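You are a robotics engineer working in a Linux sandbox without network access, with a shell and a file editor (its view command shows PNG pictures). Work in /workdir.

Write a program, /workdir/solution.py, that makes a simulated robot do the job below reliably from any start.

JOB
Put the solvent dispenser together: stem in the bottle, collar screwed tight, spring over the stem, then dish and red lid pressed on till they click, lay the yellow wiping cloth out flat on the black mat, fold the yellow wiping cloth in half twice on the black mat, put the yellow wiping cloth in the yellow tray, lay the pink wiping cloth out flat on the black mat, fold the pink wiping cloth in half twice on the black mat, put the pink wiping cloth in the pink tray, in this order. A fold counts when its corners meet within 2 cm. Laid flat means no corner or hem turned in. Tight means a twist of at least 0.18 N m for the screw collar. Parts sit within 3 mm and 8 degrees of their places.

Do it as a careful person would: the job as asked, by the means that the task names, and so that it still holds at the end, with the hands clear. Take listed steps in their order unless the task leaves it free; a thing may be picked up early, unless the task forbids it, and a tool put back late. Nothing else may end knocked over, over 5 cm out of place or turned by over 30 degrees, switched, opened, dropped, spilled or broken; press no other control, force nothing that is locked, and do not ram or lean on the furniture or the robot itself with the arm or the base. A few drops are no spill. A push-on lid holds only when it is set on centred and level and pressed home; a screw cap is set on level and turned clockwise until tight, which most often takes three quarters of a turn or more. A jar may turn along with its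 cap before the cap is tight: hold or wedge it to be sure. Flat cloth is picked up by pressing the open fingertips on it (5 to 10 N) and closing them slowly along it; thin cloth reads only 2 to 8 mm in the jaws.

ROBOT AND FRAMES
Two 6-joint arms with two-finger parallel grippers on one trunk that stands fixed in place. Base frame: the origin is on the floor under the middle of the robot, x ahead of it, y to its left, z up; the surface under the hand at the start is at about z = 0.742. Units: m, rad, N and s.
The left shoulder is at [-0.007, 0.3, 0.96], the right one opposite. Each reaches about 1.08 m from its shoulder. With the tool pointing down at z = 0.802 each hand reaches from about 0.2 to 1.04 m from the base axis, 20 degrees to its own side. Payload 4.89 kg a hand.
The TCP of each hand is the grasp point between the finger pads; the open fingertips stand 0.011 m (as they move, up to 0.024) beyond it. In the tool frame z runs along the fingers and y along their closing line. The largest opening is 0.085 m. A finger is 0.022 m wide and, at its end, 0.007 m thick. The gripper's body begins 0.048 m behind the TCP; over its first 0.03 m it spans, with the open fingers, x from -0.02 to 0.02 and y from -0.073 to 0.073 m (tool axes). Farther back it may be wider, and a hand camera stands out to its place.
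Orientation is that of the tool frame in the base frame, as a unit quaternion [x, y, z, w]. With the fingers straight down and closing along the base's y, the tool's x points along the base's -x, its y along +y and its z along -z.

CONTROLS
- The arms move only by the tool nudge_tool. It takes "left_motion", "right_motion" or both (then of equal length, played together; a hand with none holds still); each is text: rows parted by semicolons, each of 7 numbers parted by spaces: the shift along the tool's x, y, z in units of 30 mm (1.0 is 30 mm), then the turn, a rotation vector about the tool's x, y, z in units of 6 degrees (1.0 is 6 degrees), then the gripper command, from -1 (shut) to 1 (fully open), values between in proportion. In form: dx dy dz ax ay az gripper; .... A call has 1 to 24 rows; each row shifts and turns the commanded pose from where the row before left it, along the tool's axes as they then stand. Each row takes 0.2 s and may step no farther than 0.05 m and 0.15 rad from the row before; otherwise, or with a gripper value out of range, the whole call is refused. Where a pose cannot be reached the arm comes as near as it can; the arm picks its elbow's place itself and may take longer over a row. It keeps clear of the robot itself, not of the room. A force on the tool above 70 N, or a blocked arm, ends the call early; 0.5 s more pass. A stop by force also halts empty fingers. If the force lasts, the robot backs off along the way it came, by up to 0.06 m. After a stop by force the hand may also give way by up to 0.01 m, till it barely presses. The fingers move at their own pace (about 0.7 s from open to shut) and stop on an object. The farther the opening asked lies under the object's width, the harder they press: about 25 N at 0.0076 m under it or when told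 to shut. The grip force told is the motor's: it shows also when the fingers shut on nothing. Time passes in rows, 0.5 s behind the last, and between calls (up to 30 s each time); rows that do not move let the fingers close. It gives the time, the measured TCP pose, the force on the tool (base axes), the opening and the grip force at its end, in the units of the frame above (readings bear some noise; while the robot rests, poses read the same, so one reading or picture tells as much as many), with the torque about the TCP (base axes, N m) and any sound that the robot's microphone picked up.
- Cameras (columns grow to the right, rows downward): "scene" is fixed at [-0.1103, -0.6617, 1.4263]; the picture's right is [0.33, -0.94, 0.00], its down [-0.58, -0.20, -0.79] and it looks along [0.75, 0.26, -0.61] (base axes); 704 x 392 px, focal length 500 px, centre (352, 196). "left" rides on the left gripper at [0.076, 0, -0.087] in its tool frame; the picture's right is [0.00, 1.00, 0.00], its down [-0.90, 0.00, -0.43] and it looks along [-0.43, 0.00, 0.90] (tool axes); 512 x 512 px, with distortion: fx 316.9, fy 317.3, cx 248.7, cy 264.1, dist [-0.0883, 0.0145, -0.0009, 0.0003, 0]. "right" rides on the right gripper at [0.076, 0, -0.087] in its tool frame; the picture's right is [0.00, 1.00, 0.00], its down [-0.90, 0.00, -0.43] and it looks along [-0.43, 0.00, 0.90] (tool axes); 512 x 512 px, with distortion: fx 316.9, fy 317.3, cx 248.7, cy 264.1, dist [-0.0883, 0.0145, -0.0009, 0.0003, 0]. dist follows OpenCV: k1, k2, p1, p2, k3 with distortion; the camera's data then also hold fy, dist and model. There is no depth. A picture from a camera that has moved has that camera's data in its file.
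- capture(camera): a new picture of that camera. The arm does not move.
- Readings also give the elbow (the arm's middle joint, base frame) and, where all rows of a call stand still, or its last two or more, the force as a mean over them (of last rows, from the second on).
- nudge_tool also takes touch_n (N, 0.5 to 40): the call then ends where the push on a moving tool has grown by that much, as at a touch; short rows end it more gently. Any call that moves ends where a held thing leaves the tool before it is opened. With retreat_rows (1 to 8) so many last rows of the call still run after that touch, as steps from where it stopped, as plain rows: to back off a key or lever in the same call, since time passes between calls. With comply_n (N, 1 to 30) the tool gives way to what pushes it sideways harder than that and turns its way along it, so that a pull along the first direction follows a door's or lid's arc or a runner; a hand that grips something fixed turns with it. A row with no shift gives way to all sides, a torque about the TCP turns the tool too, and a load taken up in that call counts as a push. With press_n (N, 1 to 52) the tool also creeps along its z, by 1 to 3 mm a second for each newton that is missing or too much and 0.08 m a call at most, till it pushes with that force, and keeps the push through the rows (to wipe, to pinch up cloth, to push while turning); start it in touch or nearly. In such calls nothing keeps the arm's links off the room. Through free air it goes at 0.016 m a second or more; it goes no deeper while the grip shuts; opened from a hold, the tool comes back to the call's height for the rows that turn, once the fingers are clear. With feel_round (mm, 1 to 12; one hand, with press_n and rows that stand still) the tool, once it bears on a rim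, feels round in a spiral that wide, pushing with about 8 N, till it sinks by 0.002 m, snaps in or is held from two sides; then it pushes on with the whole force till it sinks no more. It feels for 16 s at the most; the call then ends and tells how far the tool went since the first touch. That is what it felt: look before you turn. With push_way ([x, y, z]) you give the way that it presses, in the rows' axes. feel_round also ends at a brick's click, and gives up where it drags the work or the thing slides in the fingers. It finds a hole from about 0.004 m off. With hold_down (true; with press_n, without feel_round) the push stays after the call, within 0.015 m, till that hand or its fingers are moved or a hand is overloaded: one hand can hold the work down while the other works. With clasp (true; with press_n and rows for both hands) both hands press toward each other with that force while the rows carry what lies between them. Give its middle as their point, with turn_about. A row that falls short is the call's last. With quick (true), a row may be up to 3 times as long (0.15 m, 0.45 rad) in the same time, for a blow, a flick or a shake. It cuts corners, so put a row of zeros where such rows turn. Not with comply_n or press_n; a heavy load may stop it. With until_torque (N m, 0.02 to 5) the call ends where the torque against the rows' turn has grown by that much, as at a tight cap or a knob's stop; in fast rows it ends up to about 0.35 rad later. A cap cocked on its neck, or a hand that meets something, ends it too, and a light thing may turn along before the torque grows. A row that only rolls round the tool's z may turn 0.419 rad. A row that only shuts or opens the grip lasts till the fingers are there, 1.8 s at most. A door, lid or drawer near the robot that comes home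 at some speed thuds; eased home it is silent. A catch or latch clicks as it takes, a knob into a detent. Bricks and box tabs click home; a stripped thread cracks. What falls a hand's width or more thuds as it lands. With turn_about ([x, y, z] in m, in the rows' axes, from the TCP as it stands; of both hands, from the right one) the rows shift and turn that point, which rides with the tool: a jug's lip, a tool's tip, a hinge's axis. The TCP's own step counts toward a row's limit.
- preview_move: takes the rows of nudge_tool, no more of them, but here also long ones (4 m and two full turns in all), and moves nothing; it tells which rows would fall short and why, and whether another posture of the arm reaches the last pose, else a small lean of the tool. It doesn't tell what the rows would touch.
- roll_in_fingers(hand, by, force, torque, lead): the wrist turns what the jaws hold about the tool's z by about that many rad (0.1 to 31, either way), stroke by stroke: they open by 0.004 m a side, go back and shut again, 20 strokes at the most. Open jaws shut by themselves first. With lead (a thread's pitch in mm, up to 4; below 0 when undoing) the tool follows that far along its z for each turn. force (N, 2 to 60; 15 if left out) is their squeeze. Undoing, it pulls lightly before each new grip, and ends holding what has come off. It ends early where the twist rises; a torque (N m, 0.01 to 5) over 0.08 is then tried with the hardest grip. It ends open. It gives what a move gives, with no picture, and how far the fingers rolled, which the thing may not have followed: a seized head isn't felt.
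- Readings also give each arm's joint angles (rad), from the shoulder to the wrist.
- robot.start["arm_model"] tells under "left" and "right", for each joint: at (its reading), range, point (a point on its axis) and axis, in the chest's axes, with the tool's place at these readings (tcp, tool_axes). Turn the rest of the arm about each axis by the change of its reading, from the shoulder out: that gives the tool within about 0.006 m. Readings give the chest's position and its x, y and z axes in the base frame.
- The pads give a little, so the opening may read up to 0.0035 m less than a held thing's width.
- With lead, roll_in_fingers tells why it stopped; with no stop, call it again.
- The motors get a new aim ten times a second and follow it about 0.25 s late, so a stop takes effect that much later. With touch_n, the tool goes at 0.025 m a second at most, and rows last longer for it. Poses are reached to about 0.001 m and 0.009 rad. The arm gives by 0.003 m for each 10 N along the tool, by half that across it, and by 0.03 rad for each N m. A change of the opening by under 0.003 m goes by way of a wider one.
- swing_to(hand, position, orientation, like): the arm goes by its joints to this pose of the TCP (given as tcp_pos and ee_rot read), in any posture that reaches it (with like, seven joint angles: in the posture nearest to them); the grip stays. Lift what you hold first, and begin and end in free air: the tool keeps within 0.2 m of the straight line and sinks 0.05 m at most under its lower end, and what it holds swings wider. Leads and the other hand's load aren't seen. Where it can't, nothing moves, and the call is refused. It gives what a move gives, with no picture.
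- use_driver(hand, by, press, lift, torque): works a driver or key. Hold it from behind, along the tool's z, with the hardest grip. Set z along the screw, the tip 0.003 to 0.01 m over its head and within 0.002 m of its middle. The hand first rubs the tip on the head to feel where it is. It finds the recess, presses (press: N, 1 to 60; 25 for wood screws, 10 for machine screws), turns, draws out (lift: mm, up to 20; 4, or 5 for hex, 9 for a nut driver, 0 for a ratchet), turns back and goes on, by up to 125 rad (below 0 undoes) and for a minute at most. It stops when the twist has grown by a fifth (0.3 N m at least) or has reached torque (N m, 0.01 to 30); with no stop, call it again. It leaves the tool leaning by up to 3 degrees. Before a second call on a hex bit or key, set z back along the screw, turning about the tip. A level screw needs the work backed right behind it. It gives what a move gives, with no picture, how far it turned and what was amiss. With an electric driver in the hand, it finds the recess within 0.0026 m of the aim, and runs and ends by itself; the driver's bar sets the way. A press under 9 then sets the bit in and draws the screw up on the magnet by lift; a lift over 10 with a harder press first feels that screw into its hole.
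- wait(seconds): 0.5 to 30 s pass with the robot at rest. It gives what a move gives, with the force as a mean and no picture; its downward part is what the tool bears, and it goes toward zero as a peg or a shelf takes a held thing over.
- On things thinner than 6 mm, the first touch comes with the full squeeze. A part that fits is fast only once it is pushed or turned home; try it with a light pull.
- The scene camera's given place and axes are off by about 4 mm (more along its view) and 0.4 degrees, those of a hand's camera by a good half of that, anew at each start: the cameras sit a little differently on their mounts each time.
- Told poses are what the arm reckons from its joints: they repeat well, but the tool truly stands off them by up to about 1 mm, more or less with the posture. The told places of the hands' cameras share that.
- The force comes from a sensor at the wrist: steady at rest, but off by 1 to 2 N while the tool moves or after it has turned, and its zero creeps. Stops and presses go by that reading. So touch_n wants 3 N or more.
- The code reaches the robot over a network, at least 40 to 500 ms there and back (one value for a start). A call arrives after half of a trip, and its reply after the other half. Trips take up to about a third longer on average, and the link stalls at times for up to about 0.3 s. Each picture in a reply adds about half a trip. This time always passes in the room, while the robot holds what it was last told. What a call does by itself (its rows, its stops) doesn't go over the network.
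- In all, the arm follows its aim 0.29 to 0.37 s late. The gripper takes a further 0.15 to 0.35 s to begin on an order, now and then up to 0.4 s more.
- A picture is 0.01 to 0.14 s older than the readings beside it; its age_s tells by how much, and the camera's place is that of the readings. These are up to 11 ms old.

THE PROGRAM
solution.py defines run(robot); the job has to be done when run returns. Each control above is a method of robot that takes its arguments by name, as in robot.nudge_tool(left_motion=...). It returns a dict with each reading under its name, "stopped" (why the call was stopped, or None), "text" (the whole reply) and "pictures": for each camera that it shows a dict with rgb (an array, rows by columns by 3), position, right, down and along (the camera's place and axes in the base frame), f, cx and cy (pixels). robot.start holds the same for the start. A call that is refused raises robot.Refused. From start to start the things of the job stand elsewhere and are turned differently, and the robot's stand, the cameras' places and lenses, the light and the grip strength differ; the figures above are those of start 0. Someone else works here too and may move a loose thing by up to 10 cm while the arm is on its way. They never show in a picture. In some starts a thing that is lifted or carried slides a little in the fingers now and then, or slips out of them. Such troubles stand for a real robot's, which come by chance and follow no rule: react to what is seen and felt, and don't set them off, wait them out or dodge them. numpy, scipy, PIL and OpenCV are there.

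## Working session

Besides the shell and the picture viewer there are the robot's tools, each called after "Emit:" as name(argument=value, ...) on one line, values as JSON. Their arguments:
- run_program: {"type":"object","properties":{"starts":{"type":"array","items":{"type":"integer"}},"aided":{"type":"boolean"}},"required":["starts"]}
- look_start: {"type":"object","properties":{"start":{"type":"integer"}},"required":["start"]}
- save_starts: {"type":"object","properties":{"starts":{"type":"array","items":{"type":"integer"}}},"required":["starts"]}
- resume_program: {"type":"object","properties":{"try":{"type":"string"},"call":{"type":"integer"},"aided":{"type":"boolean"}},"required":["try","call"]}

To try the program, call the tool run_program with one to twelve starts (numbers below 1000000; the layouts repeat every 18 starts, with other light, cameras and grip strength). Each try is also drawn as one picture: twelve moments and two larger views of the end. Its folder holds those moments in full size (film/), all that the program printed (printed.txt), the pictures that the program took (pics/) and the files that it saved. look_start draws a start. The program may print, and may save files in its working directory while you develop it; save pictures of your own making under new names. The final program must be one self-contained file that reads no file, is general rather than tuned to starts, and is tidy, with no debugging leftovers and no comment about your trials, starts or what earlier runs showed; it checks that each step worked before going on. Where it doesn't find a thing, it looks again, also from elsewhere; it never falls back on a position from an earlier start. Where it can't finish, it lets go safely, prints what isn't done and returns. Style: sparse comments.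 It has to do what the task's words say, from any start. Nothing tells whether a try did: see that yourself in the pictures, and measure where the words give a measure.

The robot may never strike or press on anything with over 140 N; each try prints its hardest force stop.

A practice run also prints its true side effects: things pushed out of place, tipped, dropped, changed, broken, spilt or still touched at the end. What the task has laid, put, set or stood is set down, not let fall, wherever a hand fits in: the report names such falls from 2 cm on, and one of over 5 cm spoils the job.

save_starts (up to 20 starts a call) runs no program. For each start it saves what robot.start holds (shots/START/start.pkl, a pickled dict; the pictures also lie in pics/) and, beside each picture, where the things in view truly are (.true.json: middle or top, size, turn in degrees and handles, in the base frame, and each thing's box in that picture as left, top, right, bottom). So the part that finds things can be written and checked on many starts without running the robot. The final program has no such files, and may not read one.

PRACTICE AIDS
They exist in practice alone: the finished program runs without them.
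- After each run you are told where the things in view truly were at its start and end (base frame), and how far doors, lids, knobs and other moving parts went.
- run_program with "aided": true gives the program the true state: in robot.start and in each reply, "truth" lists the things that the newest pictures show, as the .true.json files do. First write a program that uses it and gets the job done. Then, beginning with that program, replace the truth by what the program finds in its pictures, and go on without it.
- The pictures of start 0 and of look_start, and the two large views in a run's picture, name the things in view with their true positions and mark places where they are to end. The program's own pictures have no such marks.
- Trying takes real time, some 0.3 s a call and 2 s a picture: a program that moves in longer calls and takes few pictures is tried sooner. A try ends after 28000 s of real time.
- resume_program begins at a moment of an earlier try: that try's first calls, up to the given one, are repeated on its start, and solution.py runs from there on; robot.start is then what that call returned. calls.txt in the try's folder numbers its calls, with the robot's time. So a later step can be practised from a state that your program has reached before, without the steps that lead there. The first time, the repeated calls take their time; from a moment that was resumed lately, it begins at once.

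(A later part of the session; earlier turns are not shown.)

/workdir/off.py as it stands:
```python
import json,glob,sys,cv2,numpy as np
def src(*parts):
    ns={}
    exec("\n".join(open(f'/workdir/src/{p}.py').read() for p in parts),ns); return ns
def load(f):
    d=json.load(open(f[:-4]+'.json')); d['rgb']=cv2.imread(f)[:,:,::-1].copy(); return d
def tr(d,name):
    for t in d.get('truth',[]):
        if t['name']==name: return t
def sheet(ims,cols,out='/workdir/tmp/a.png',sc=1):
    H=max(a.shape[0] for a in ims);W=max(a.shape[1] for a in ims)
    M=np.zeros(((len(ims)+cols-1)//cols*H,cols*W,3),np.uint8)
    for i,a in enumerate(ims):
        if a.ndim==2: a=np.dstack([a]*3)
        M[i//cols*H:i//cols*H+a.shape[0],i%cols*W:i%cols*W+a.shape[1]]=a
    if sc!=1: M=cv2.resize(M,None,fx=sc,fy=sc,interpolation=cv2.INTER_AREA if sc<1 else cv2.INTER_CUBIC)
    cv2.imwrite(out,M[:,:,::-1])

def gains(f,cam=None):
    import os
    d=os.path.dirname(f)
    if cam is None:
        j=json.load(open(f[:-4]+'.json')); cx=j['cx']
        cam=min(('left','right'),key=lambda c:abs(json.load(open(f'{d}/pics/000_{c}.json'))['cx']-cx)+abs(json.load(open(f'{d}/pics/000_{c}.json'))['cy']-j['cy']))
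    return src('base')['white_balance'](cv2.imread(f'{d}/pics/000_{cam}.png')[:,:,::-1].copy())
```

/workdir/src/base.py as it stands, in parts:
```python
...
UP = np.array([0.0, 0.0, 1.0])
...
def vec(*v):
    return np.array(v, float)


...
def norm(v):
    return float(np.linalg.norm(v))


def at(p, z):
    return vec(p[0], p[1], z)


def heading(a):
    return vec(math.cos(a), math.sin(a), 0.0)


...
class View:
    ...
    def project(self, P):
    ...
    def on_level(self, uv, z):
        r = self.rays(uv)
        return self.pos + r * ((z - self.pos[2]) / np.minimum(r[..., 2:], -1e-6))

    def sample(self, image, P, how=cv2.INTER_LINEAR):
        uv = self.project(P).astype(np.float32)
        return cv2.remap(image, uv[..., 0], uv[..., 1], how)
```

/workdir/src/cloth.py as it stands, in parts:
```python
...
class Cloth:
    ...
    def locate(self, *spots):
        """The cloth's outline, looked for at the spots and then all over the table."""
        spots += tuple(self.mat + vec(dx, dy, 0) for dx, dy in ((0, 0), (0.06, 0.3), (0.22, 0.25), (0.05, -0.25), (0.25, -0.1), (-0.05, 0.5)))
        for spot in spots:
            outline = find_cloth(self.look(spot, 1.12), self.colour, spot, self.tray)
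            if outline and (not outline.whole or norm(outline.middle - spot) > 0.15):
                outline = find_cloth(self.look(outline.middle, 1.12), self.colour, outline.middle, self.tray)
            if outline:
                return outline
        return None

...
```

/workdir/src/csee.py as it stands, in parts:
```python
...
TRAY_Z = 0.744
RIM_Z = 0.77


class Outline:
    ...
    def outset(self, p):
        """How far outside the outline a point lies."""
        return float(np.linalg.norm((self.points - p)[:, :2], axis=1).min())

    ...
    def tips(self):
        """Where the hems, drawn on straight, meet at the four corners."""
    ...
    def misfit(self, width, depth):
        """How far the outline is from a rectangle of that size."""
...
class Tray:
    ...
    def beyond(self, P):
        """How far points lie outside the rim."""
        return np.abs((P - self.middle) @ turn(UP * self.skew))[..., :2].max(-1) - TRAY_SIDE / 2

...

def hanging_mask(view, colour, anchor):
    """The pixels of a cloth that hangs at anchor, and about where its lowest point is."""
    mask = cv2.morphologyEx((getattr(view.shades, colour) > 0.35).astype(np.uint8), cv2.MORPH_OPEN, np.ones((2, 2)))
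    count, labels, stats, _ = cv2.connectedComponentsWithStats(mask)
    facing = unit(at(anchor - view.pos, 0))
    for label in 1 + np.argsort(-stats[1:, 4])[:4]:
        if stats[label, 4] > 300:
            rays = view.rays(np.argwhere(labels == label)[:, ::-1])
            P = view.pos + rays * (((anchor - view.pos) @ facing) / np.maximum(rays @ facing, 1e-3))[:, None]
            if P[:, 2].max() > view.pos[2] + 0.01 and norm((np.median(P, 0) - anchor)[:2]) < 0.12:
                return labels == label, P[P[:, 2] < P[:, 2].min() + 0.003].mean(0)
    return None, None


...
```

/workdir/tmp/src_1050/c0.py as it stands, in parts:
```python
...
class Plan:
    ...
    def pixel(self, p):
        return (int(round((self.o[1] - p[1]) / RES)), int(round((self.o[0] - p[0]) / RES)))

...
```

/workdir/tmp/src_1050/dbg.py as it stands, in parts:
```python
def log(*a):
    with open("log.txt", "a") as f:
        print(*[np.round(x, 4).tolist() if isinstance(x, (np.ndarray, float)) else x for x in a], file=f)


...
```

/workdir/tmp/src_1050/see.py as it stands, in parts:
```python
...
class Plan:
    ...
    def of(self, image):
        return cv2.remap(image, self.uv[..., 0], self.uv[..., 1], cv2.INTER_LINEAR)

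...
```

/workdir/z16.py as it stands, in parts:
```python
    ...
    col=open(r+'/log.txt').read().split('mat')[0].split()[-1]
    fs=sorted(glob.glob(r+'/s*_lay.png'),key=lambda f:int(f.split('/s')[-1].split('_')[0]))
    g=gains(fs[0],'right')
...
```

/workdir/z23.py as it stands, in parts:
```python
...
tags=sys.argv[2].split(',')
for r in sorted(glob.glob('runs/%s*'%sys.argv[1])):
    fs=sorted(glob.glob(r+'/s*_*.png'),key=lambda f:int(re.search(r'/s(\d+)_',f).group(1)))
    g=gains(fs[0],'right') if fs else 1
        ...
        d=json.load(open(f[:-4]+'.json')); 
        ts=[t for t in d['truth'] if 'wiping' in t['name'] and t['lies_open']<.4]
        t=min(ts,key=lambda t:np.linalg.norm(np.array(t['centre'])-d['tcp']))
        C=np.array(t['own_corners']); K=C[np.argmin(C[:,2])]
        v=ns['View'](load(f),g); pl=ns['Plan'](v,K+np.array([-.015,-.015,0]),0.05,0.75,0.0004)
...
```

View /workdir/tmp/a.png

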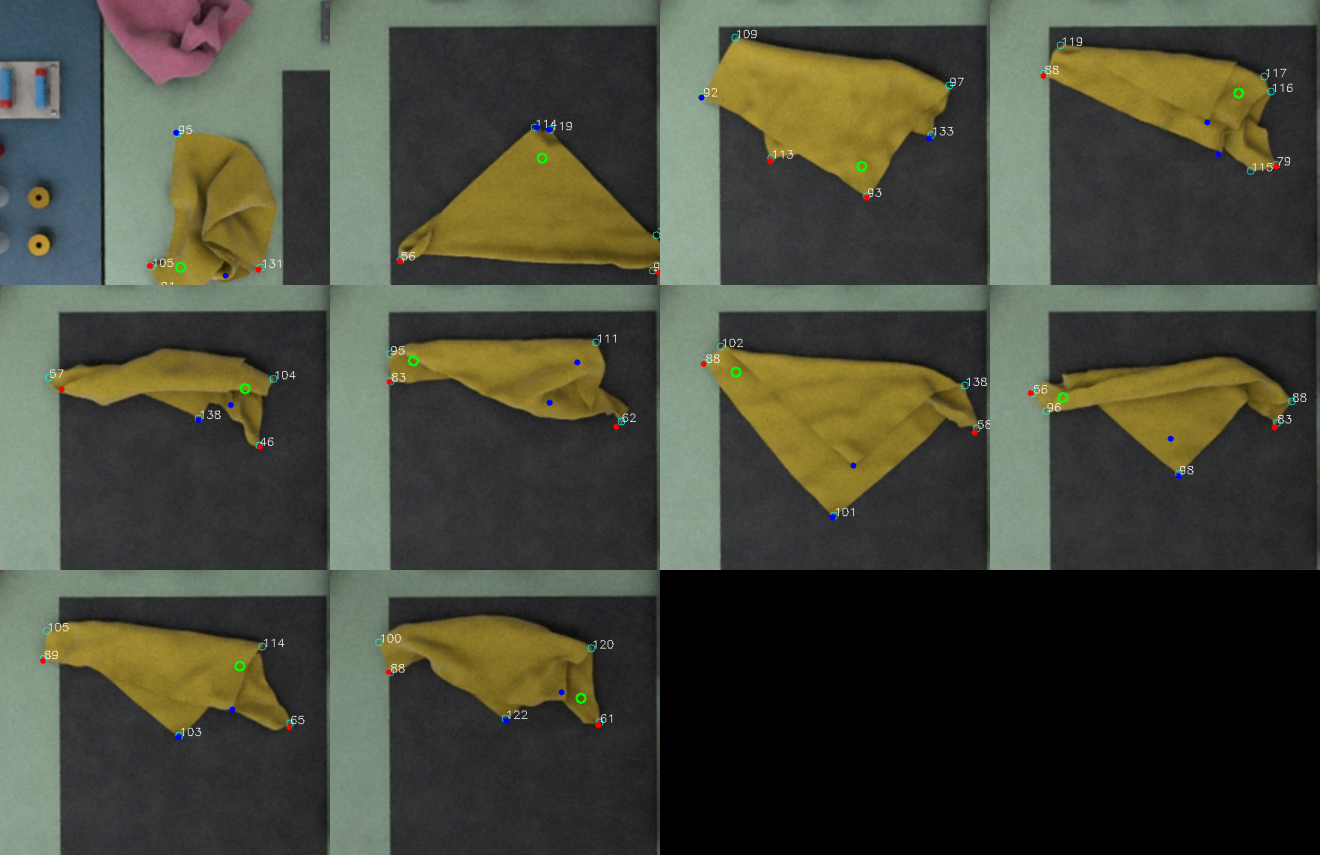

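```bash
cd /workdir && cat > z24.py <<'EOF'
from off import *
import re,os
ns=src('base','see','csee','rig','dbg'); ns['log']=lambda *a:None
np.set_printoptions(linewidth=200)
ims=[]
for r in sorted(sum((glob.glob('runs/%s*'%b) for b in sys.argv[1:]),[])):
    fs=sorted(glob.glob(r+'/s*_lay.png'),key=lambda f:int(re.search(r'/s(\d+)_',f).group(1)))
    if not fs: continue
    g=gains(fs[0],'right')
    for f in fs:
        d=json.load(open(f[:-4]+'.json')); ts=[t for t in d['truth'] if 'wiping' in t['name'] and t['lies_open']>.965]
        if not ts: continue
        t=ts[0]; C=np.array(t['own_corners']); v=ns['View'](load(f),g)
        tray=ns['Tray'](np.array([[5,5,0],[5,6,0],[6,6,0],[6,5,0.]]))
        o=ns['find_cloth'](v,t['name'].split()[0],C.mean(0),tray)
        row=[]
        for tip,nm in zip(o.tips(),('nl','nr','fr','fl')):
            k=np.argmin(np.linalg.norm(C-tip,axis=1)); n=1000*o.outset(tip); dd=1000*np.linalg.norm((C[k]-tip)[:2]); z=1000*(C[k][2]-.743)
            if n>6.5 or dd>9:
                row.append('%s%s nick %.0f true %.0f z %.0f'%(nm,'RB'[k%2],n,dd,z))
                pl=ns['Plan'](v,tip*.85+C.mean(0)*.15,0.04,0.745,0.0006); im=pl.of(v.rgb).astype(float); im=np.clip((im-20)*1.3,0,255).astype(np.uint8)
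                cv2.circle(im,tuple(int(x) for x in pl.pixel(C[k])),2,(0,255,255),-1); cv2.putText(im,'%s %s %.0f/%.0f/%.0f'%(r[-2:],nm,n,dd,z),(2,128),0,.42,(0,255,0),1); ims.append(im)
        print(r[-4:],t['name'][:4],os.path.basename(f)[:4],t['lies_open'],'misfit %.0f'%(1000*o.misfit(.278,.278)),row)
sheet(ims,11)
EOF
python3 z24.py 032
```

```text
1009 yell s35_ 1.0 misfit 7 []
1009 pink s60_ 0.98 misfit 12 ['nrB nick 11 true 16 z 7']
1009 pink s64_ 0.99 misfit 10 ['nrB nick 9 true 13 z 7']
1009 pink s68_ 0.99 misfit 12 ['nrB nick 11 true 16 z 7']
1009 pink s72_ 0.99 misfit 11 ['nrB nick 8 true 15 z 10']
1009 pink s82_ 0.99 misfit 10 ['nrB nick 6 true 10 z 9']
1010 yell s25_ 0.98 misfit 14 ['nlB nick 7 true 7 z 0']
1010 pink s52_ 0.99 misfit 9 []
1011 yell s35_ 1.0 misfit 11 ['nlB nick 8 true 11 z 4']
1011 yell s39_ 1.0 misfit 7 []
1011 pink s72_ 0.99 misfit 22 ['nlB nick 8 true 11 z 7', 'nrR nick 4 true 18 z 0', 'frB nick 7 true 12 z 9', 'flR nick 7 true 7 z 0']
1011 pink s76_ 0.98 misfit 20 ['nlB nick 11 true 12 z 3', 'nrR nick 6 true 9 z 0', 'frB nick 6 true 10 z 8', 'flR nick 7 true 8 z 0']
1014 yell s33_ 0.98 misfit 22 ['nrR nick 10 true 11 z 0', 'frB nick 9 true 14 z 8']
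1014 yell s39_ 0.99 misfit 14 ['frB nick 10 true 15 z 7']
1014 yell s45_ 0.98 misfit 14 ['frB nick 9 true 14 z 7']
1014 yell s51_ 0.99 misfit 14 ['frB nick 10 true 14 z 7']
1014 yell s61_ 0.97 misfit 15 ['nrB nick 13 true 12 z 0', 'flB nick 10 true 8 z 0']
1014 yell s67_ 0.99 misfit 11 []
1016 yell s25_ 0.98 misfit 7 []
1016 pink s53_ 0.97 misfit 14 ['nrB nick 5 true 14 z 18']
1016 pink s57_ 0.98 misfit 13 ['nrB nick 12 true 22 z 18']
1016 pink s61_ 0.99 misfit 12 ['nrB nick 16 true 25 z 9']
1016 pink s65_ 0.99 misfit 12 ['nrB nick 16 true 25 z 10']
1017 yell s48_ 0.98 misfit 12 ['nrB nick 9 true 10 z 0']
1017 yell s52_ 0.98 misfit 11 ['nrB nick 11 true 10 z 0']
1017 yell s56_ 0.98 misfit 11 []
1018 yell s36_ 0.98 misfit 7 []
1018 pink s71_ 0.97 misfit 13 ['nlB nick 10 true 13 z 0', 'flR nick 7 true 8 z 1']
1018 pink s75_ 0.99 misfit 10 ['nlB nick 7 true 12 z 0']
1019 yell s29_ 0.97 misfit 18 []
1019 yell s31_ 0.98 misfit 10 []
1019 pink s60_ 0.97 misfit 10 ['nrB nick 1 true 16 z 0']
1019 pink s75_ 0.99 misfit 16 ['nrB nick 10 true 26 z 0']
1019 pink s77_ 1.0 misfit 4 ['nrB nick 9 true 11 z 0']
1020 yell s35_ 1.0 misfit 5 []
1020 pink s60_ 0.98 misfit 10 ['nrB nick 12 true 15 z 0']
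1020 pink s64_ 1.0 misfit 9 ['nrB nick 12 true 14 z 0']
1020 pink s68_ 1.0 misfit 7 ['nrB nick 7 true 8 z 0']
```

View /workdir/tmp/a.png

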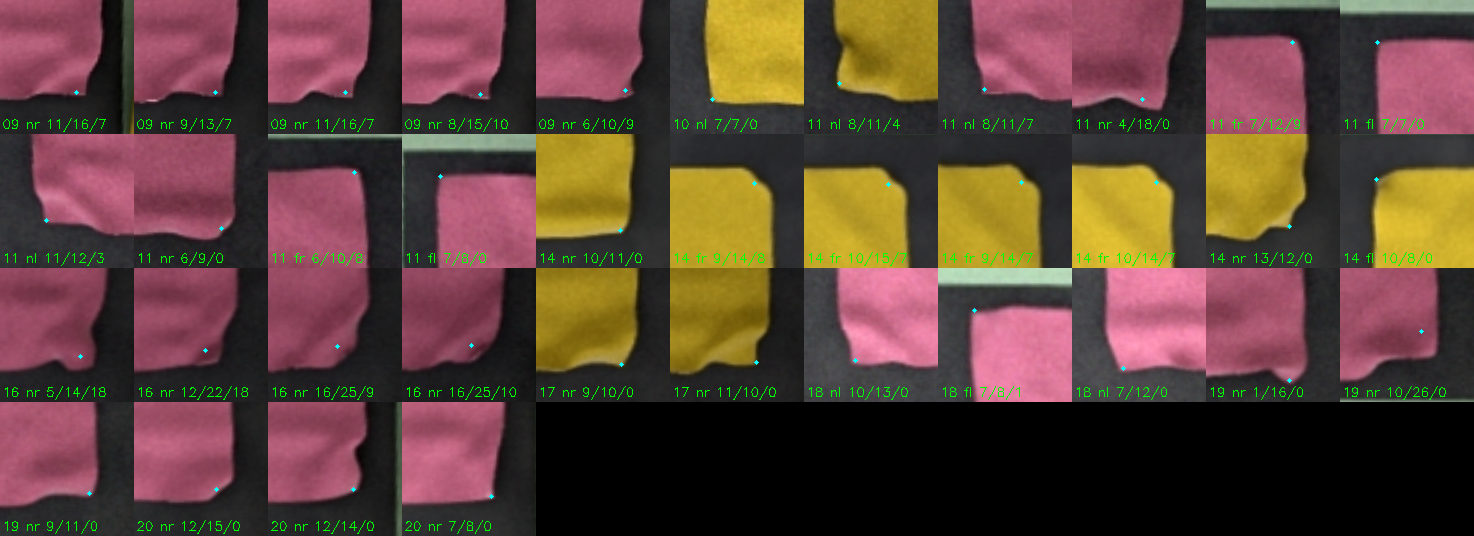

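```bash
cd /workdir && cat src/x14.py | sed -n 1,83p; grep -h "TEST\|SCOOP" runs/031_*/log.txt | cut -c1-170 | head -70
```

```text
def test_scoop(c, outline, side, lift, cap, press, travel=0.045):
    rig = c.rig
    nl, nr, fr, fl = outline.box()
    across = unit(nl + fl - nr - fr)
    edge, into = ((nr + fr) / 2, across) if side > 0 else ((nl + fl) / 2, -across)
    flat = down(bearing(across) - math.pi / 2)

    def pose(k, z):
        opening = travel * (1 - k)
        roll = min(cap, lift / (opening + 0.007))
        R = lean(flat, into, roll)
        pad = at(edge + into * (travel * k - 0.006), z + 0.007 * math.sin(roll))
        return pad + side * R[:, 1] * opening / 2 - R[:, 2] * tip_length(opening), R, opening

    p, R, _ = pose(0, MAT_Z)
    rig.move("right", (p + UP * 0.07, R, travel), (p + UP * 0.015, R), (p + UP * 0.015, R), (p + UP * 0.015, R))
    t0, f0 = np.array(rig.now["right_torque"]), rig.force("right")
    rig.move("right", (p - UP * 0.004, R), step=0.005, touch_n=5)
    z = MAT_Z + rig.pose("right")[0][2] - p[2]
    info = ["touch %.1f" % (1000 * (z - MAT_Z))]
    for shares in ((0, 0, 0), (0.17, 0.33, 0.5), (0.67, 0.83, 1, 1, 1)):
        rig.move("right", *[pose(k, z) for k in shares], press_n=press)
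        z += rig.pose("right")[0][2] - pose(shares[-1], z)[0][2]
        info.append("z%.1f T%.3f F%.1f r%.3f g%.1f|" % (1000 * (z - MAT_Z), side * (rig.now["right_torque"][0] - t0[0]), (rig.force("right") - f0)[2], angles(rig.pose("right")[1])[2], 1000 * rig.gap("right")))
    middle = at((nl + nr + fr + fl) / 4, MAT_Z)
    radius = norm(nl - nr) / 2 - travel + 0.006

    def on_arc(k):
        R = lean(flat, into, cap - 0.5 * k)
        tip = middle - into * radius * math.cos(k * math.pi) + UP * (0.8 * radius * math.sin(k * math.pi) + 0.004 + 0.011 * k)
        return tip - R[:, 2] * TIP, R

    rig.move("right", *[on_arc(k) for k in np.array((1, 2, 4, 6, 8, 8)) / 18])
    v = rig.look("right")
    t = ctruth(rig, c.colour)
    keep(rig, "mid")
    save("mid", v.rgb)
    C = np.array(t["own_corners"]) if t else np.zeros((4, 3))
    C = C[np.argsort(C @ into)][:2]
    log("TEST", side, lift, cap, press, *info, "gap", rig.gap("right"), "corners", np.round(1000 * (C - c.tip("right")) * vec(1, side, 1)).astype(int).tolist(), rig.now["time_s"])
    rig.move("right", *[on_arc(k) for k in np.array((6, 4, 2, 1)) / 18])
    p, R = rig.pose("right")
    low = at(edge - into * 0.002, MAT_Z + 0.006) - R[:, 2] * TIP
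    rig.move("right", (low, R), step=0.015)
    rig.move("right", *[(low - into * 0.016 * k, R, 0.03 * k) for k in (0.25, 0.5, 0.75, 1, 1)])
    c.rise(["right"], 0.03, 0.12)


def run(robot):
    rig = Rig(robot)
    n = variant(robot, 72)
    colour = ("yellow", "pink")[n % 2]
    plain = rig.call

    def call(name, **args):
        if rig.now["time_s"] > 400:
            raise SystemError
        return plain(name, **args)
    rig.call = call
    try:
        mat = find_the_mat(rig)
        log(colour, "mat", mat)
        d = Dispenser(rig, mat)
        d.survey(())
        d.calibrate()
        c = Cloth(rig, mat, colour, d.towers())
        c.folded = lambda centre, width, slack: Cloth.folded(c, centre, width, 0.03)
        for attempt in range(4):
            try:
                c.locate_tray()
                o = c.fold_across(c.lay_flat(c.locate(mat + vec(0.06, 0.3, 0)) if attempt == 0 else c.locate(), 0))
                for i in range(12):
                    test_scoop(c, o, (1, -1)[i % 2], *((0.003, 0.14, 8), (0.003, 0.3, 16), (0.002, 0.14, 16), (0.0042, 0.2, 16))[(n // 2 + i + i // 4) % 4])
                    o = find_cloth(c.look(o.middle, 1.0), colour, o.middle, c.tray)
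                    draw(rig, colour, o, "fold1")
                break
            except Trouble as t:
                log("TROUBLE", t, rig.now["time_s"])
                c.set_down()
    except (Trouble, SystemError) as t:
        log("FAILED", t)
TEST 1 0.003 0.14 8 touch 0.6 z-0.2 T-0.590 F12.0 r0.048 g45.9| z0.4 T-0.490 F8.7 r0.100 g22.9| z0.8 T-0.320 F9.0 r0.150 g5.6| gap 0.0056 corners [[54, -12, 4], [65, -6, 
TEST -1 0.003 0.3 16 touch 0.6 z-0.4 T-0.310 F14.1 r-0.054 g46.6| z0.1 T0.020 F14.1 r-0.104 g19.2| z1.4 T0.100 F14.8 r-0.299 g8.5| gap 0.0085 corners [[62, -25, 0], [66, 
TEST 1 0.002 0.14 16 touch 0.9 z0.5 T-0.280 F15.5 r0.032 g45.9| z0.4 T-0.300 F12.8 r0.060 g21.5| z0.7 T-0.090 F14.0 r0.146 g5.9| gap 0.0041 corners [[46, -23, 9], [61, -1
TEST -1 0.0042 0.2 16 touch 0.7 z-0.2 T-0.690 F14.7 r-0.064 g46.2| z-0.1 T-0.630 F13.4 r-0.138 g22.9| z1.3 T-0.280 F14.3 r-0.216 g8.9| gap 0.0085 corners [[63, -121, -76]
TEST 1 0.003 0.3 16 touch 0.6 z-0.4 T-0.080 F14.1 r0.044 g46.2| z0.3 T-0.400 F15.5 r0.094 g15.2| z1.0 T0.250 F0.3 r0.094 g21.5| gap 0.0104 corners [[52, -19, 6], [65, -13
TEST -1 0.002 0.14 16 touch 0.7 z0.2 T-0.110 F16.1 r-0.032 g46.2| z0.2 T-0.350 F16.9 r-0.060 g24.1| z0.9 T-0.010 F9.5 r-0.156 g3.7| gap 0.0033 corners [[62, -9, 15], [51,
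TEST 1 0.0042 0.2 16 touch 0.7 z-0.9 T-0.710 F15.8 r0.060 g47.4| z0.2 T-0.680 F13.6 r0.140 g23.3| z0.4 T-0.240 F12.4 r0.212 g4.1| gap 0.0037 corners [[56, -28, 8], [56, -
TEST -1 0.003 0.14 8 touch 0.7 z0.4 T-0.190 F6.7 r-0.054 g45.5| z0.5 T-0.330 F7.7 r-0.102 g23.3| z2.0 T-0.120 F7.2 r-0.144 g5.9| gap 0.0041 corners [[60, -13, -1], [64, -
TEST 1 0.002 0.14 16 touch 0.8 z0.3 T-0.210 F16.6 r0.034 g45.9| z0.1 T-0.430 F13.3 r0.052 g24.1| z1.1 T-0.220 F15.6 r0.154 g8.5| gap 0.0044 corners [[56, -18, 10], [60, -
TEST -1 0.0042 0.2 16 touch 0.4 z-0.7 T-0.330 F14.7 r-0.074 g46.6| z-0.0 T-0.180 F15.0 r-0.142 g13.7| z1.0 T0.160 F12.6 r-0.209 g7.0| gap 0.0048 corners [[66, -12, 1], [6
TEST 1 0.003 0.14 8 touch 0.9 z0.4 T0.000 F6.5 r0.048 g45.5| z0.4 T-0.050 F7.1 r0.099 g21.8| z0.9 T0.310 F6.4 r0.154 g7.0| gap 0.0044 corners [[55, -30, 8], [54, -15, 6]]
TEST -1 0.003 0.3 16 touch 0.7 z0.0 T-0.420 F15.6 r-0.052 g46.2| z0.2 T-0.370 F14.2 r-0.096 g23.7| z1.0 T-0.110 F14.8 r-0.310 g6.3| gap 0.0059 corners [[63, -15, 5], [67,
TEST 1 0.003 0.3 16 touch 0.6 z-0.7 T0.320 F12.3 r0.048 g47.3| z0.2 T-0.070 F10.6 r0.088 g23.2| z1.0 T0.260 F11.0 r0.311 g7.2| gap 0.0041 corners [[59, -26, 15], [43, -6,
TEST -1 0.002 0.14 16 touch 1.0 z0.2 T-0.090 F16.8 r-0.034 g46.4| z0.4 T-0.180 F14.2 r-0.062 g23.2| z1.5 T0.110 F0.6 r-0.142 g10.4| gap 0.0104 corners [[58, -127, -86], [
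TEST 1 0.0042 0.2 16 touch 0.6 z-0.5 T-0.540 F14.0 r0.070 g46.7| z0.2 T-0.500 F14.0 r0.134 g23.5| z1.5 T-0.340 F14.9 r0.213 g10.4| gap 0.0104 corners [[44, -121, -77], [6
TEST -1 0.003 0.14 8 touch 0.6 z0.3 T-0.000 F4.9 r-0.052 g46.1| z0.5 T-0.160 F6.9 r-0.100 g24.1| z0.9 T0.070 F4.7 r-0.144 g6.4| gap 0.0043 corners [[52, -36, -10], [49, -
TEST 1 0.002 0.14 16 touch 1.1 z0.1 T0.070 F17.6 r0.034 g47.3| z0.3 T-0.210 F14.7 r0.056 g22.3| z0.7 T-0.350 F15.6 r0.140 g8.4| gap 0.0049 corners [[64, -13, 15], [40, -8
TEST -1 0.0042 0.2 16 touch 0.5 z-0.7 T-0.460 F14.1 r-0.068 g47.3| z0.2 T-0.400 F15.3 r-0.142 g24.1| z0.9 T-0.180 F13.3 r-0.200 g5.5| gap 0.0052 corners [[48, -38, -16], 
TEST 1 0.003 0.14 8 touch 0.8 z0.3 T-0.140 F7.2 r0.050 g46.1| z0.6 T-0.090 F6.1 r0.094 g22.9| z1.3 T0.050 F6.3 r0.154 g7.5| gap 0.0049 corners [[65, -10, 11], [39, -10, 1
TEST -1 0.003 0.3 16 touch 0.6 z-0.3 T-0.240 F13.8 r-0.048 g47.3| z0.3 T-0.430 F14.9 r-0.088 g24.4| z1.3 T-0.090 F12.6 r-0.323 g7.5| gap 0.0052 corners [[52, -31, -7], [5
TEST 1 0.0042 0.2 16 touch 0.5 z-0.7 T-0.440 F14.4 r0.066 g47.6| z0.4 T-0.410 F13.6 r0.138 g23.5| z0.8 T-0.110 F12.9 r0.209 g6.1| gap 0.0043 corners [[65, -9, 13], [38, -
TEST 1 0.002 0.14 16 touch 0.4 z-0.2 T0.470 F20.9 r0.038 g46.8| z-0.3 T0.030 F19.7 r0.052 g24.8| z0.3 T0.070 F20.1 r0.148 g6.4| gap 0.0048 corners [[51, -28, 3], [57, -27
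TEST -1 0.0042 0.2 16 touch 0.3 z-0.8 T-0.400 F14.6 r-0.072 g46.8| z-0.0 T-0.360 F13.0 r-0.140 g24.1| z1.5 T-0.000 F2.3 r-0.213 g2.0| gap 0.002 corners [[51, -117, -85], 
TEST 1 0.003 0.14 8 touch 0.1 z-0.3 T-0.120 F5.2 r0.050 g46.0| z-0.0 T-0.120 F6.4 r0.096 g23.7| z0.8 T-0.060 F5.5 r0.150 g8.1| gap 0.0072 corners [[56, -27, 4], [60, -25,
TEST 1 0.002 0.14 16 touch 0.3 z-0.1 T-1.200 F8.2 r0.038 g46.5| z-0.2 T-1.120 F8.9 r0.056 g23.1| z0.2 T-1.210 F7.3 r0.148 g3.8| gap 0.0035 corners [[40, -17, 19], [56, -1
TEST -1 0.0042 0.2 16 touch 0.2 z-0.5 T-0.720 F13.6 r-0.066 g45.8| z-0.1 T-0.790 F15.5 r-0.136 g23.4| z0.1 T-0.430 F13.0 r-0.214 g3.5| gap 0.0035 corners [[46, -11, 18], 
TEST 1 0.002 0.14 16 touch 1.1 z0.7 T0.300 F15.1 r0.034 g45.8| z0.5 T0.060 F12.7 r0.058 g23.1| z1.0 T0.060 F13.7 r0.144 g6.6| gap 0.0059 corners [[43, -31, 0], [53, -30, 
TEST 1 0.003 0.3 16 touch 0.3 z-0.5 T-0.280 F17.9 r0.046 g46.5| z-0.3 T-0.490 F17.2 r0.088 g24.0| z0.5 T-0.310 F17.3 r0.311 g6.5| gap 0.0025 corners [[47, -29, 10], [60, 
TEST 1 0.0042 0.2 16 touch -0.3 z-1.6 T-0.210 F7.5 r0.066 g47.2| z-0.4 T-0.340 F9.1 r0.142 g24.0| z0.4 T-0.060 F9.2 r0.202 g6.4| gap 0.006 corners [[47, -31, -4], [49, -2
TEST -1 0.003 0.14 8 touch -0.2 z-0.4 T-0.320 F8.2 r-0.052 g45.6| z-0.1 T-0.320 F8.4 r-0.100 g22.8| z0.3 T0.040 F5.5 r-0.150 g4.0| gap 0.0036 corners [[48, -29, 9], [37, 
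TEST 1 0.003 0.3 16 touch 0.0 z-1.0 T-0.300 F15.1 r0.046 g46.8| z-0.6 T-0.430 F15.0 r0.090 g24.4| z0.4 T-0.160 F12.3 r0.313 g7.2| gap 0.0068 corners [[50, -32, -7], [50, 
TEST -1 0.002 0.14 16 touch 0.1 z-0.4 T-0.120 F15.8 r-0.038 g46.4| z-0.6 T-0.220 F16.6 r-0.058 g22.4| z-0.0 T-0.150 F14.2 r-0.142 g7.2| gap 0.0052 corners [[45, -24, 31],
TEST 1 0.003 0.14 8 touch 0.3 z-0.2 T-0.020 F9.4 r0.046 g45.6| z-0.0 T-0.080 F11.9 r0.098 g21.7| z1.2 T0.160 F8.5 r0.148 g4.0| gap 0.0015 corners [[53, -116, -80], [47, -
TEST -1 0.003 0.3 16 touch 0.6 z-0.6 T-0.300 F15.6 r-0.046 g46.5| z-0.0 T-0.530 F15.8 r-0.092 g24.5| z1.1 T0.210 F16.4 r-0.330 g2.8| gap 0.0025 corners [[59, -16, 6], [50
TEST 1 0.002 0.14 16 touch 0.4 z0.1 T-0.160 F15.4 r0.036 g45.9| z-0.1 T-0.190 F14.0 r0.060 g23.2| z0.7 T-0.200 F13.5 r0.140 g7.7| gap 0.0071 corners [[42, -37, 10], [49, 
TEST -1 0.0042 0.2 16 touch 0.3 z-0.9 T-0.480 F15.3 r-0.064 g45.9| z-0.0 T-0.490 F15.5 r-0.142 g23.9| z-0.0 T-0.110 F31.2 r-0.220 g2.5| gap 0.0025 corners [[54, -9, 8], [
TEST 1 0.003 0.3 16 touch 0.1 z-0.3 T-0.340 F14.2 r0.048 g45.9| z-0.1 T-0.390 F12.9 r0.094 g23.6| z2.7 T0.110 F3.0 r0.271 g4.3| gap 0.004 corners [[35, -41, -1], [44, -40
TEST -1 0.002 0.14 16 touch 0.2 z-0.2 T-0.190 F15.6 r-0.036 g45.9| z0.1 T-0.180 F15.2 r-0.062 g22.0| z0.5 T-0.010 F10.3 r-0.148 g3.1| gap 0.0031 corners [[52, -7, 24], [9
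TEST 1 0.0042 0.2 16 touch 0.4 z-1.0 T-0.290 F12.3 r0.066 g45.9| z-0.3 T0.070 F0.8 r0.128 g22.3| z0.5 T-0.100 F12.6 r0.196 g6.5| gap 0.0056 corners [[36, -39, -1], [50, -
TEST -1 0.003 0.14 8 touch 0.5 z0.2 T-0.180 F7.0 r-0.056 g45.6| z-0.0 T-0.170 F7.6 r-0.096 g21.7| z0.6 T0.070 F3.3 r-0.148 g3.1| gap 0.0031 corners [[48, 23, 11], [-3, 33
TEST 1 0.002 0.14 16 touch 0.2 z-0.2 T0.140 F15.8 r0.036 g46.5| z0.0 T-0.190 F13.7 r0.058 g23.6| z0.3 T-0.220 F13.4 r0.144 g8.4| gap 0.0077 corners [[43, -35, -2], [58, -
TEST -1 0.0042 0.2 16 touch 0.3 z-0.5 T-0.380 F14.6 r-0.076 g46.5| z-0.3 T-0.320 F14.5 r-0.130 g23.9| z0.1 T-0.000 F13.3 r-0.220 g2.8| gap 0.0025 corners [[64, 1, 15], [6
```

```bash
cd /workdir
cat > z25.py <<'EOF'
from off import *
import re,os
from scipy import ndimage
ns=src('base','see','csee','rig','dbg'); globals().update({k:ns[k] for k in('heading','vec','at','UP','unit')})
ims=[]
tags=sys.argv[2].split(',')
for r in sorted(glob.glob('runs/%s*'%sys.argv[1])):
    fs=sorted(glob.glob(r+'/s*_*.png'),key=lambda f:int(re.search(r'/s(\d+)_',f).group(1)))
    g=gains(fs[0],'right') if fs else 1
    for f in fs:
        tag=f.split('_')[-1][:-4]
        if tag not in tags: continue
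        d=json.load(open(f[:-4]+'.json')); 
        ts=[t for t in d['truth'] if 'wiping' in t['name'] and t['lies_open']<.4]
        t=min(ts,key=lambda t:np.linalg.norm(np.array(t['centre'])-d['tcp']))
        C=np.array(t['own_corners']); K=C[np.argmin(C[:,2])]
        v=ns['View'](load(f),g); pl=ns['Plan'](v,K+np.array([-.02,-.02,0]),0.05,0.75,0.0004)
        L=pl.of(np.log(v.rgb.astype(np.float32).sum(-1)+10))
        G=ndimage.gaussian_filter
        ea=G(L,(1.5,4),order=(1,0))-G(L,(6,4),order=(1,0)); eb=G(L,(4,1.5),order=(0,1))-G(L,(4,6),order=(0,1))
        im=np.clip(np.dstack([ea,eb,0*ea])*255/0.02,0,255).astype(np.uint8)
        for c in C: cv2.circle(im,tuple(int(x) for x in pl.pixel(v.on_level(v.project(c),.75))),2,(255,255,255),-1)
        D=C[:,None]-C
        cv2.putText(im,'%s %s %.0f'%(r[-4:],tag,1000*np.linalg.norm(D[...,:2],axis=-1).max()),(2,245),0,.5,(0,255,255),1); ims.append(im)
sheet(ims,6)
EOF
python3 z25.py 032 matside,trayside
```

```text
(no output)
```

View /workdir/tmp/a.png

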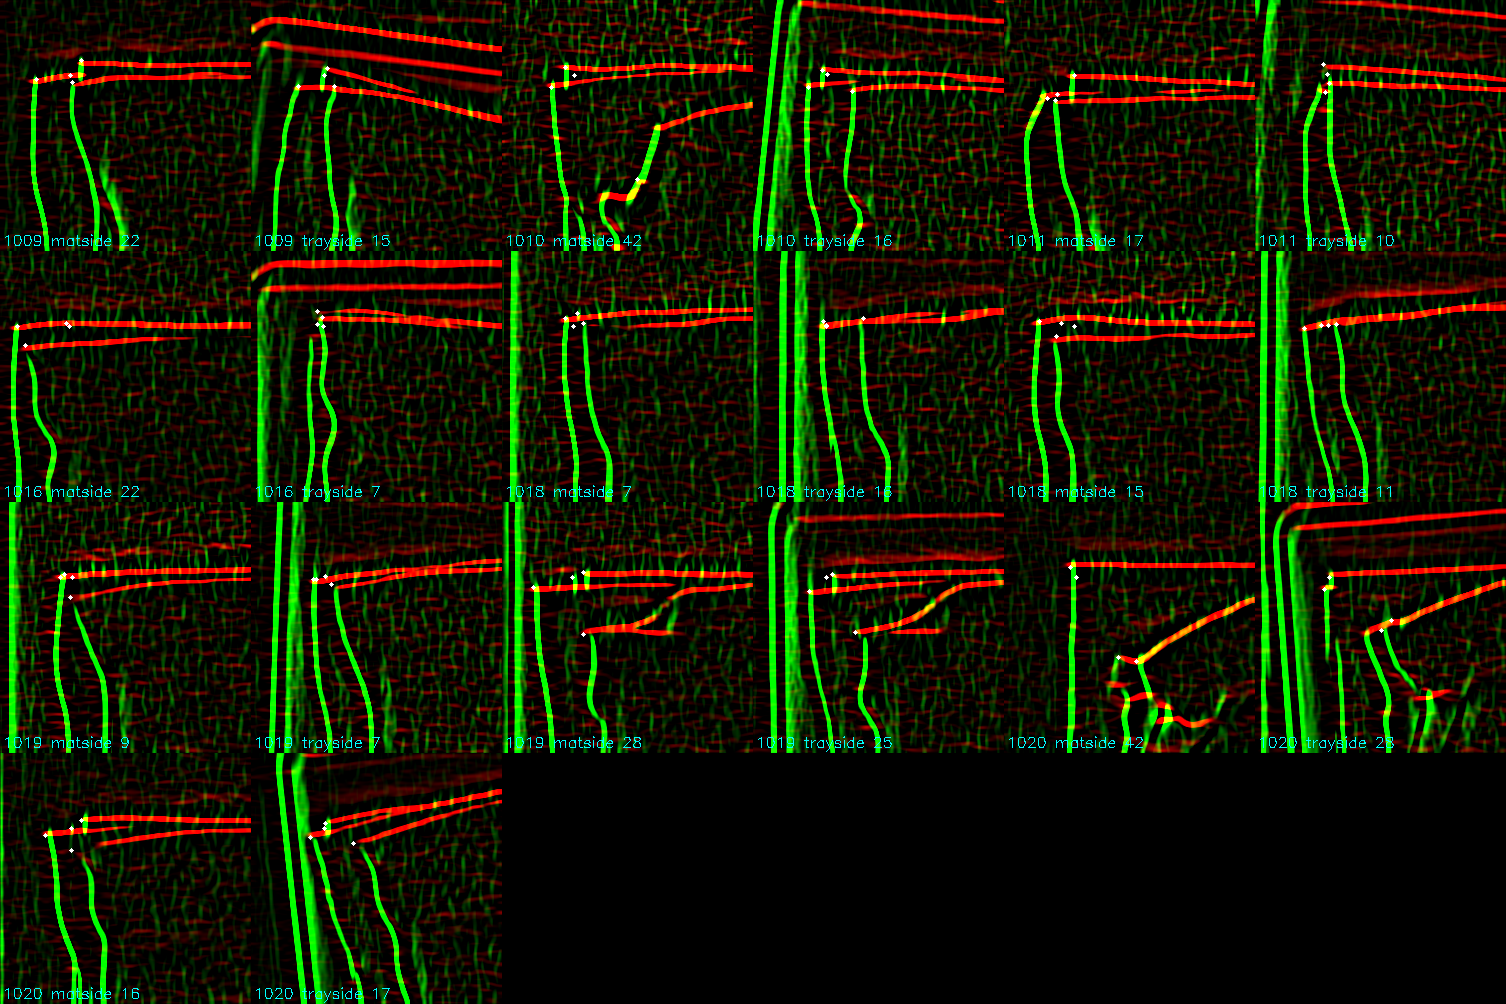

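```bash
cd /workdir && python3 - <<'EOF'
s=open('src/csee.py').read()
a=s.index("def hanging_mask(")
s=s[:a]+'''def layer_corners(view, near, skew, tray):
    """The far left corners of a folded cloth that show from above, the top layer's first; its edges cast thin shadows."""
    cell = 0.0005
    ahead, left = np.meshgrid(*[np.arange(0.04, -0.14, -cell)] * 2, indexing="ij")
    P = at(near, PACKET_Z) + ahead[..., None] * heading(skew) + left[..., None] * heading(skew + math.pi / 2)
    light = view.sample(np.log(view.rgb.sum(-1, np.float32) + 10), P)
    rim = view.pos + (P - view.pos) * (view.pos[2] - RIM_Z) / (view.pos[2] - PACKET_Z)
    allowed = (tray.beyond(rim) < -0.009) if tray.beyond(near) < 0 else view.sample(cv2.dilate(1 - view.shades.table, np.ones((1, 1))), P) > -1
    edges = np.zeros(light.shape, np.uint8)
    for k in (1, -1):
        fine, coarse = (ndimage.gaussian_filter(light, (across, 4)[::k], order=(1, 0)[::k]) for across in (1.2, 5))
        step = (fine - coarse) * allowed
        noise = np.median(np.abs(step[160:260, 160:260]))
        log("noise", noise)  #D
        count, labels, stats, _ = cv2.connectedComponentsWithStats((step > 0.004 + 3 * noise).astype(np.uint8))
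        long = (stats[:, 2:4].max(1) * cell > 0.012) & (ndimage.maximum(step, labels, np.arange(count)) > 0.007 + 5 * noise)
        edges |= long[labels] & (labels > 0)
    side = np.array([(0.025, 0.009), (0.06, 0.03), (0.085, 0.06)])
    wedge = cv2.fillPoly(np.zeros((171, 171), np.float32), [np.int32(np.r_[[(0, 0)], side, side[::-1, ::-1]] / cell)], 1)
    clear = cv2.filter2D(edges.astype(np.float32), -1, wedge, anchor=(0, 0), borderType=cv2.BORDER_CONSTANT) < 0.5
    top = np.argmax(np.where(clear, ahead + left, -1))
    outer = [np.argmax(np.where(edges, ahead * math.sin(a) + left * math.cos(a), -1)) for a in (0.5, 0.8, 1.1)]
    layer_corners.edges = edges  #D
    return P.reshape(-1, 3)[[top] + outer]


'''+s[a:]
s=s.replace("RIM_Z = 0.77\n","RIM_Z = 0.77\nPACKET_Z = 0.75\n")
open('src/csee.py','w').write(s)
EOF
cat > z26.py <<'EOF'
from off import *
import re,os
ns=src('base','see','csee','rig','dbg'); globals().update({k:ns[k] for k in('heading','vec','at','UP','unit')})
N=[]; ns['log']=lambda *a:N.append(round(float(a[1])*1000,2))
ims=[]
tags=sys.argv[2].split(',')
for r in sorted(glob.glob('runs/%s*'%sys.argv[1])):
    fs=sorted(glob.glob(r+'/s*_*.png'),key=lambda f:int(re.search(r'/s(\d+)_',f).group(1)))
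    g=gains(fs[0],'right') if fs else 1
    for f in fs:
        tag=f.split('_')[-1][:-4]
        if tag not in tags: continue
        d=json.load(open(f[:-4]+'.json')); 
        ts=[t for t in d['truth'] if 'wiping' in t['name'] and t['lies_open']<.4]
        t=min(ts,key=lambda t:np.linalg.norm(np.array(t['centre'])-d['tcp']))
        C=np.array(t['own_corners']); K=C[np.argmin(C[:,2])]
        v=ns['View'](load(f),g)
        tt=tr(d,t['name'].split()[0]+' tray') or {'top':[5,5,0],'yaw':0}
        tray=ns['Tray'](np.array([at(tt['top'],0)+heading(np.radians(tt['yaw']+45+90*k))*.134 for k in range(4)]))
        skew=tray.skew if 'tray' in tag else 0
        near=tray.middle+ns['turn'](UP*skew)@vec(.07,.07,0) if 'tray' in tag else K
        N.clear(); Q=ns['layer_corners'](v,near,skew,tray)
        sp=lambda C:1000*np.linalg.norm((C[:,None]-C)[...,:2],axis=-1).max()
        print(r[-4:],tag,'true %.0f est %.0f'%(sp(C),sp(Q)),N)
        im=np.dstack([ns['layer_corners'].edges*120]*3).astype(np.uint8)
        px=lambda p:tuple(int((0.04-(p-near)@heading(skew+a))/.0005) for a in(np.pi/2,0))
        for c in C: cv2.circle(im,px(c),2,(255,255,255),-1)
        for k,c in enumerate(Q): cv2.circle(im,px(c),4,(255,0,0) if k==0 else (0,255,0),1)
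        im=im[:250,:250].copy(); cv2.putText(im,'%s %s %.0f est %.0f'%(r[-4:],tag,sp(C),sp(Q)),(2,245),0,.5,(0,255,255),1); ims.append(im)
sheet(ims,6)
EOF
python3 z26.py 032 matside,trayside
```

```text
Traceback (most recent call last):
  File "/workdir/z26.py", line 19, in <module>
    tray=ns['Tray'](np.array([at(tt['top'],0)+heading(np.radians(tt['yaw']+45+90*k))*.134 for k in range(4)]))
                                 ~~^^^^^^^
KeyError: 'top'
```

View /workdir/tmp/a.png

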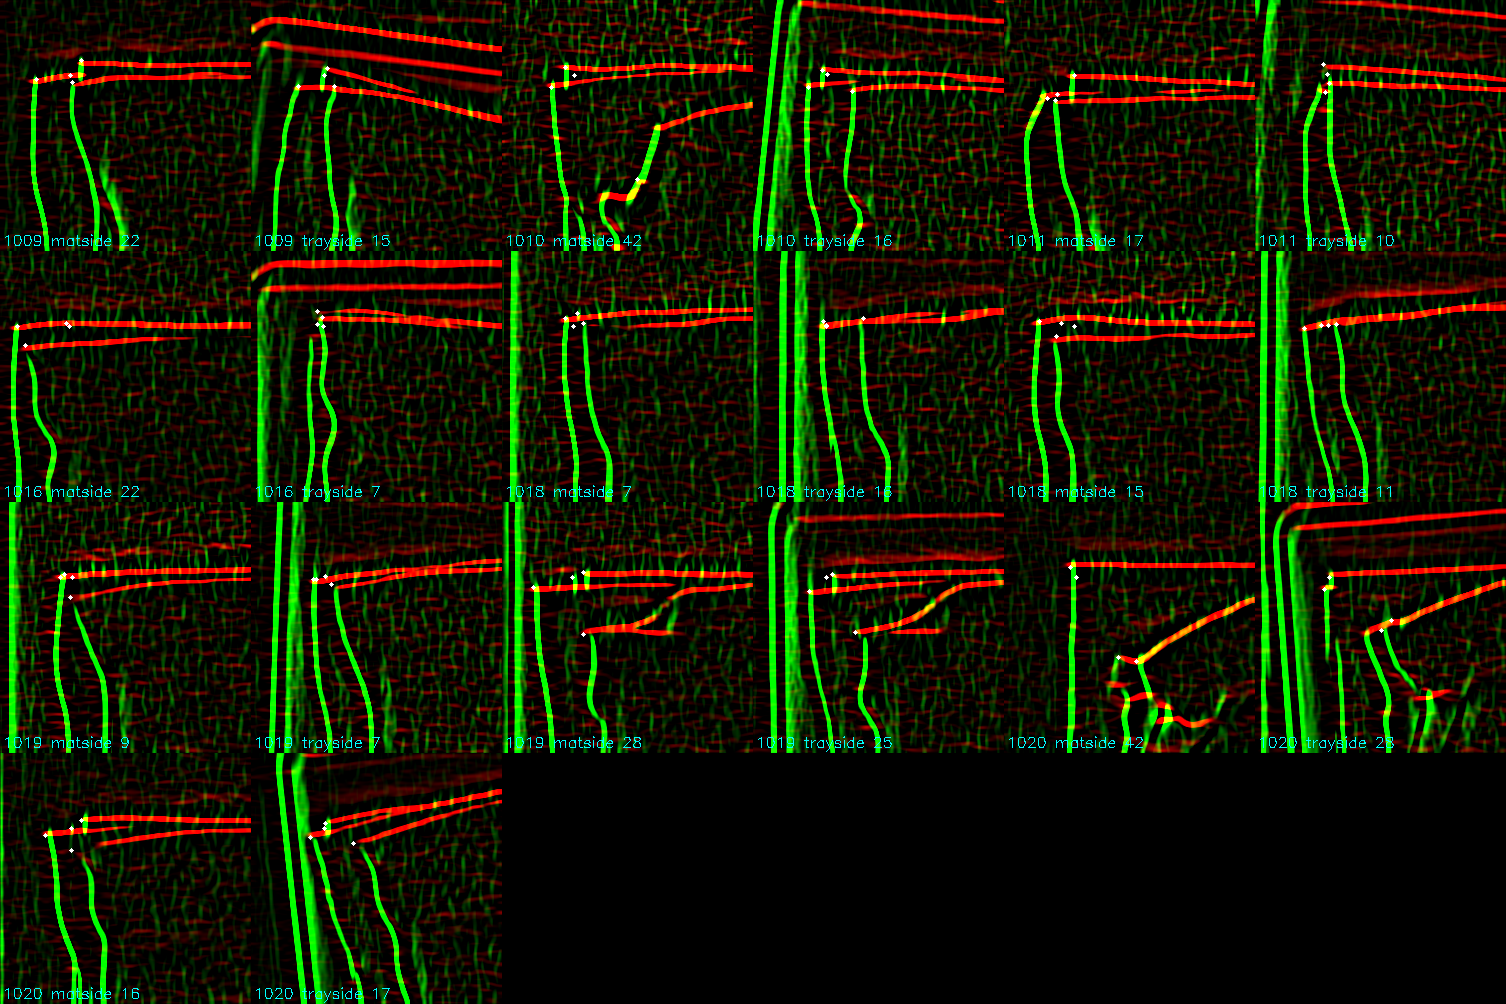

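```bash
cd /workdir && python3 - <<'EOF'
s=open('src/csee.py').read()
import re
a=s.index("    allowed = (tray.beyond(rim) < -0.009)"); b=s.index("    edges = np.zeros(light.shape")
s=s[:a]+"    allowed = (ndimage.maximum_filter(view.sample(getattr(view.shades, colour), P), 7) > 0.5) & (np.abs(tray.beyond(rim)) > 0.009)\n"+s[b:]
s=s.replace("def layer_corners(view, near, skew, tray):","def layer_corners(view, colour, near, skew, tray):")
open('src/csee.py','w').write(s)
s=open('z26.py').read()
s=s.replace("at(tt['top'],0)","at(tt.get('top') or tt['centre'],0)").replace("(v,near,skew,tray)","(v,t['name'].split()[0],near,skew,tray)")
open('z26.py','w').write(s)
EOF
python3 z26.py 032 matside,trayside
```

```text
1009 matside true 22 est 146 [2.25, 1.97]
1009 trayside true 15 est 33 [2.36, 2.2]
1010 matside true 42 est 137 [2.79, 2.83]
1010 trayside true 16 est 40 [3.32, 3.26]
1011 matside true 17 est 133 [2.39, 2.06]
1011 trayside true 10 est 140 [3.08, 3.12]
1016 matside true 22 est 13 [2.27, 1.57]
1016 trayside true 7 est 25 [2.5, 2.33]
1018 matside true 7 est 10 [2.58, 2.16]
1018 trayside true 16 est 38 [2.57, 2.84]
1018 matside true 15 est 138 [2.34, 1.92]
1018 trayside true 11 est 39 [2.42, 2.06]
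1019 matside true 9 est 137 [2.32, 2.13]
1019 trayside true 7 est 44 [2.86, 2.53]
1019 matside true 28 est 148 [2.37, 2.13]
1019 trayside true 25 est 86 [2.3, 2.18]
1020 matside true 42 est 132 [2.8, 2.69]
1020 trayside true 28 est 131 [2.32, 2.35]
1020 matside true 16 est 141 [2.03, 1.96]
1020 trayside true 17 est 22 [2.22, 2.06]
```

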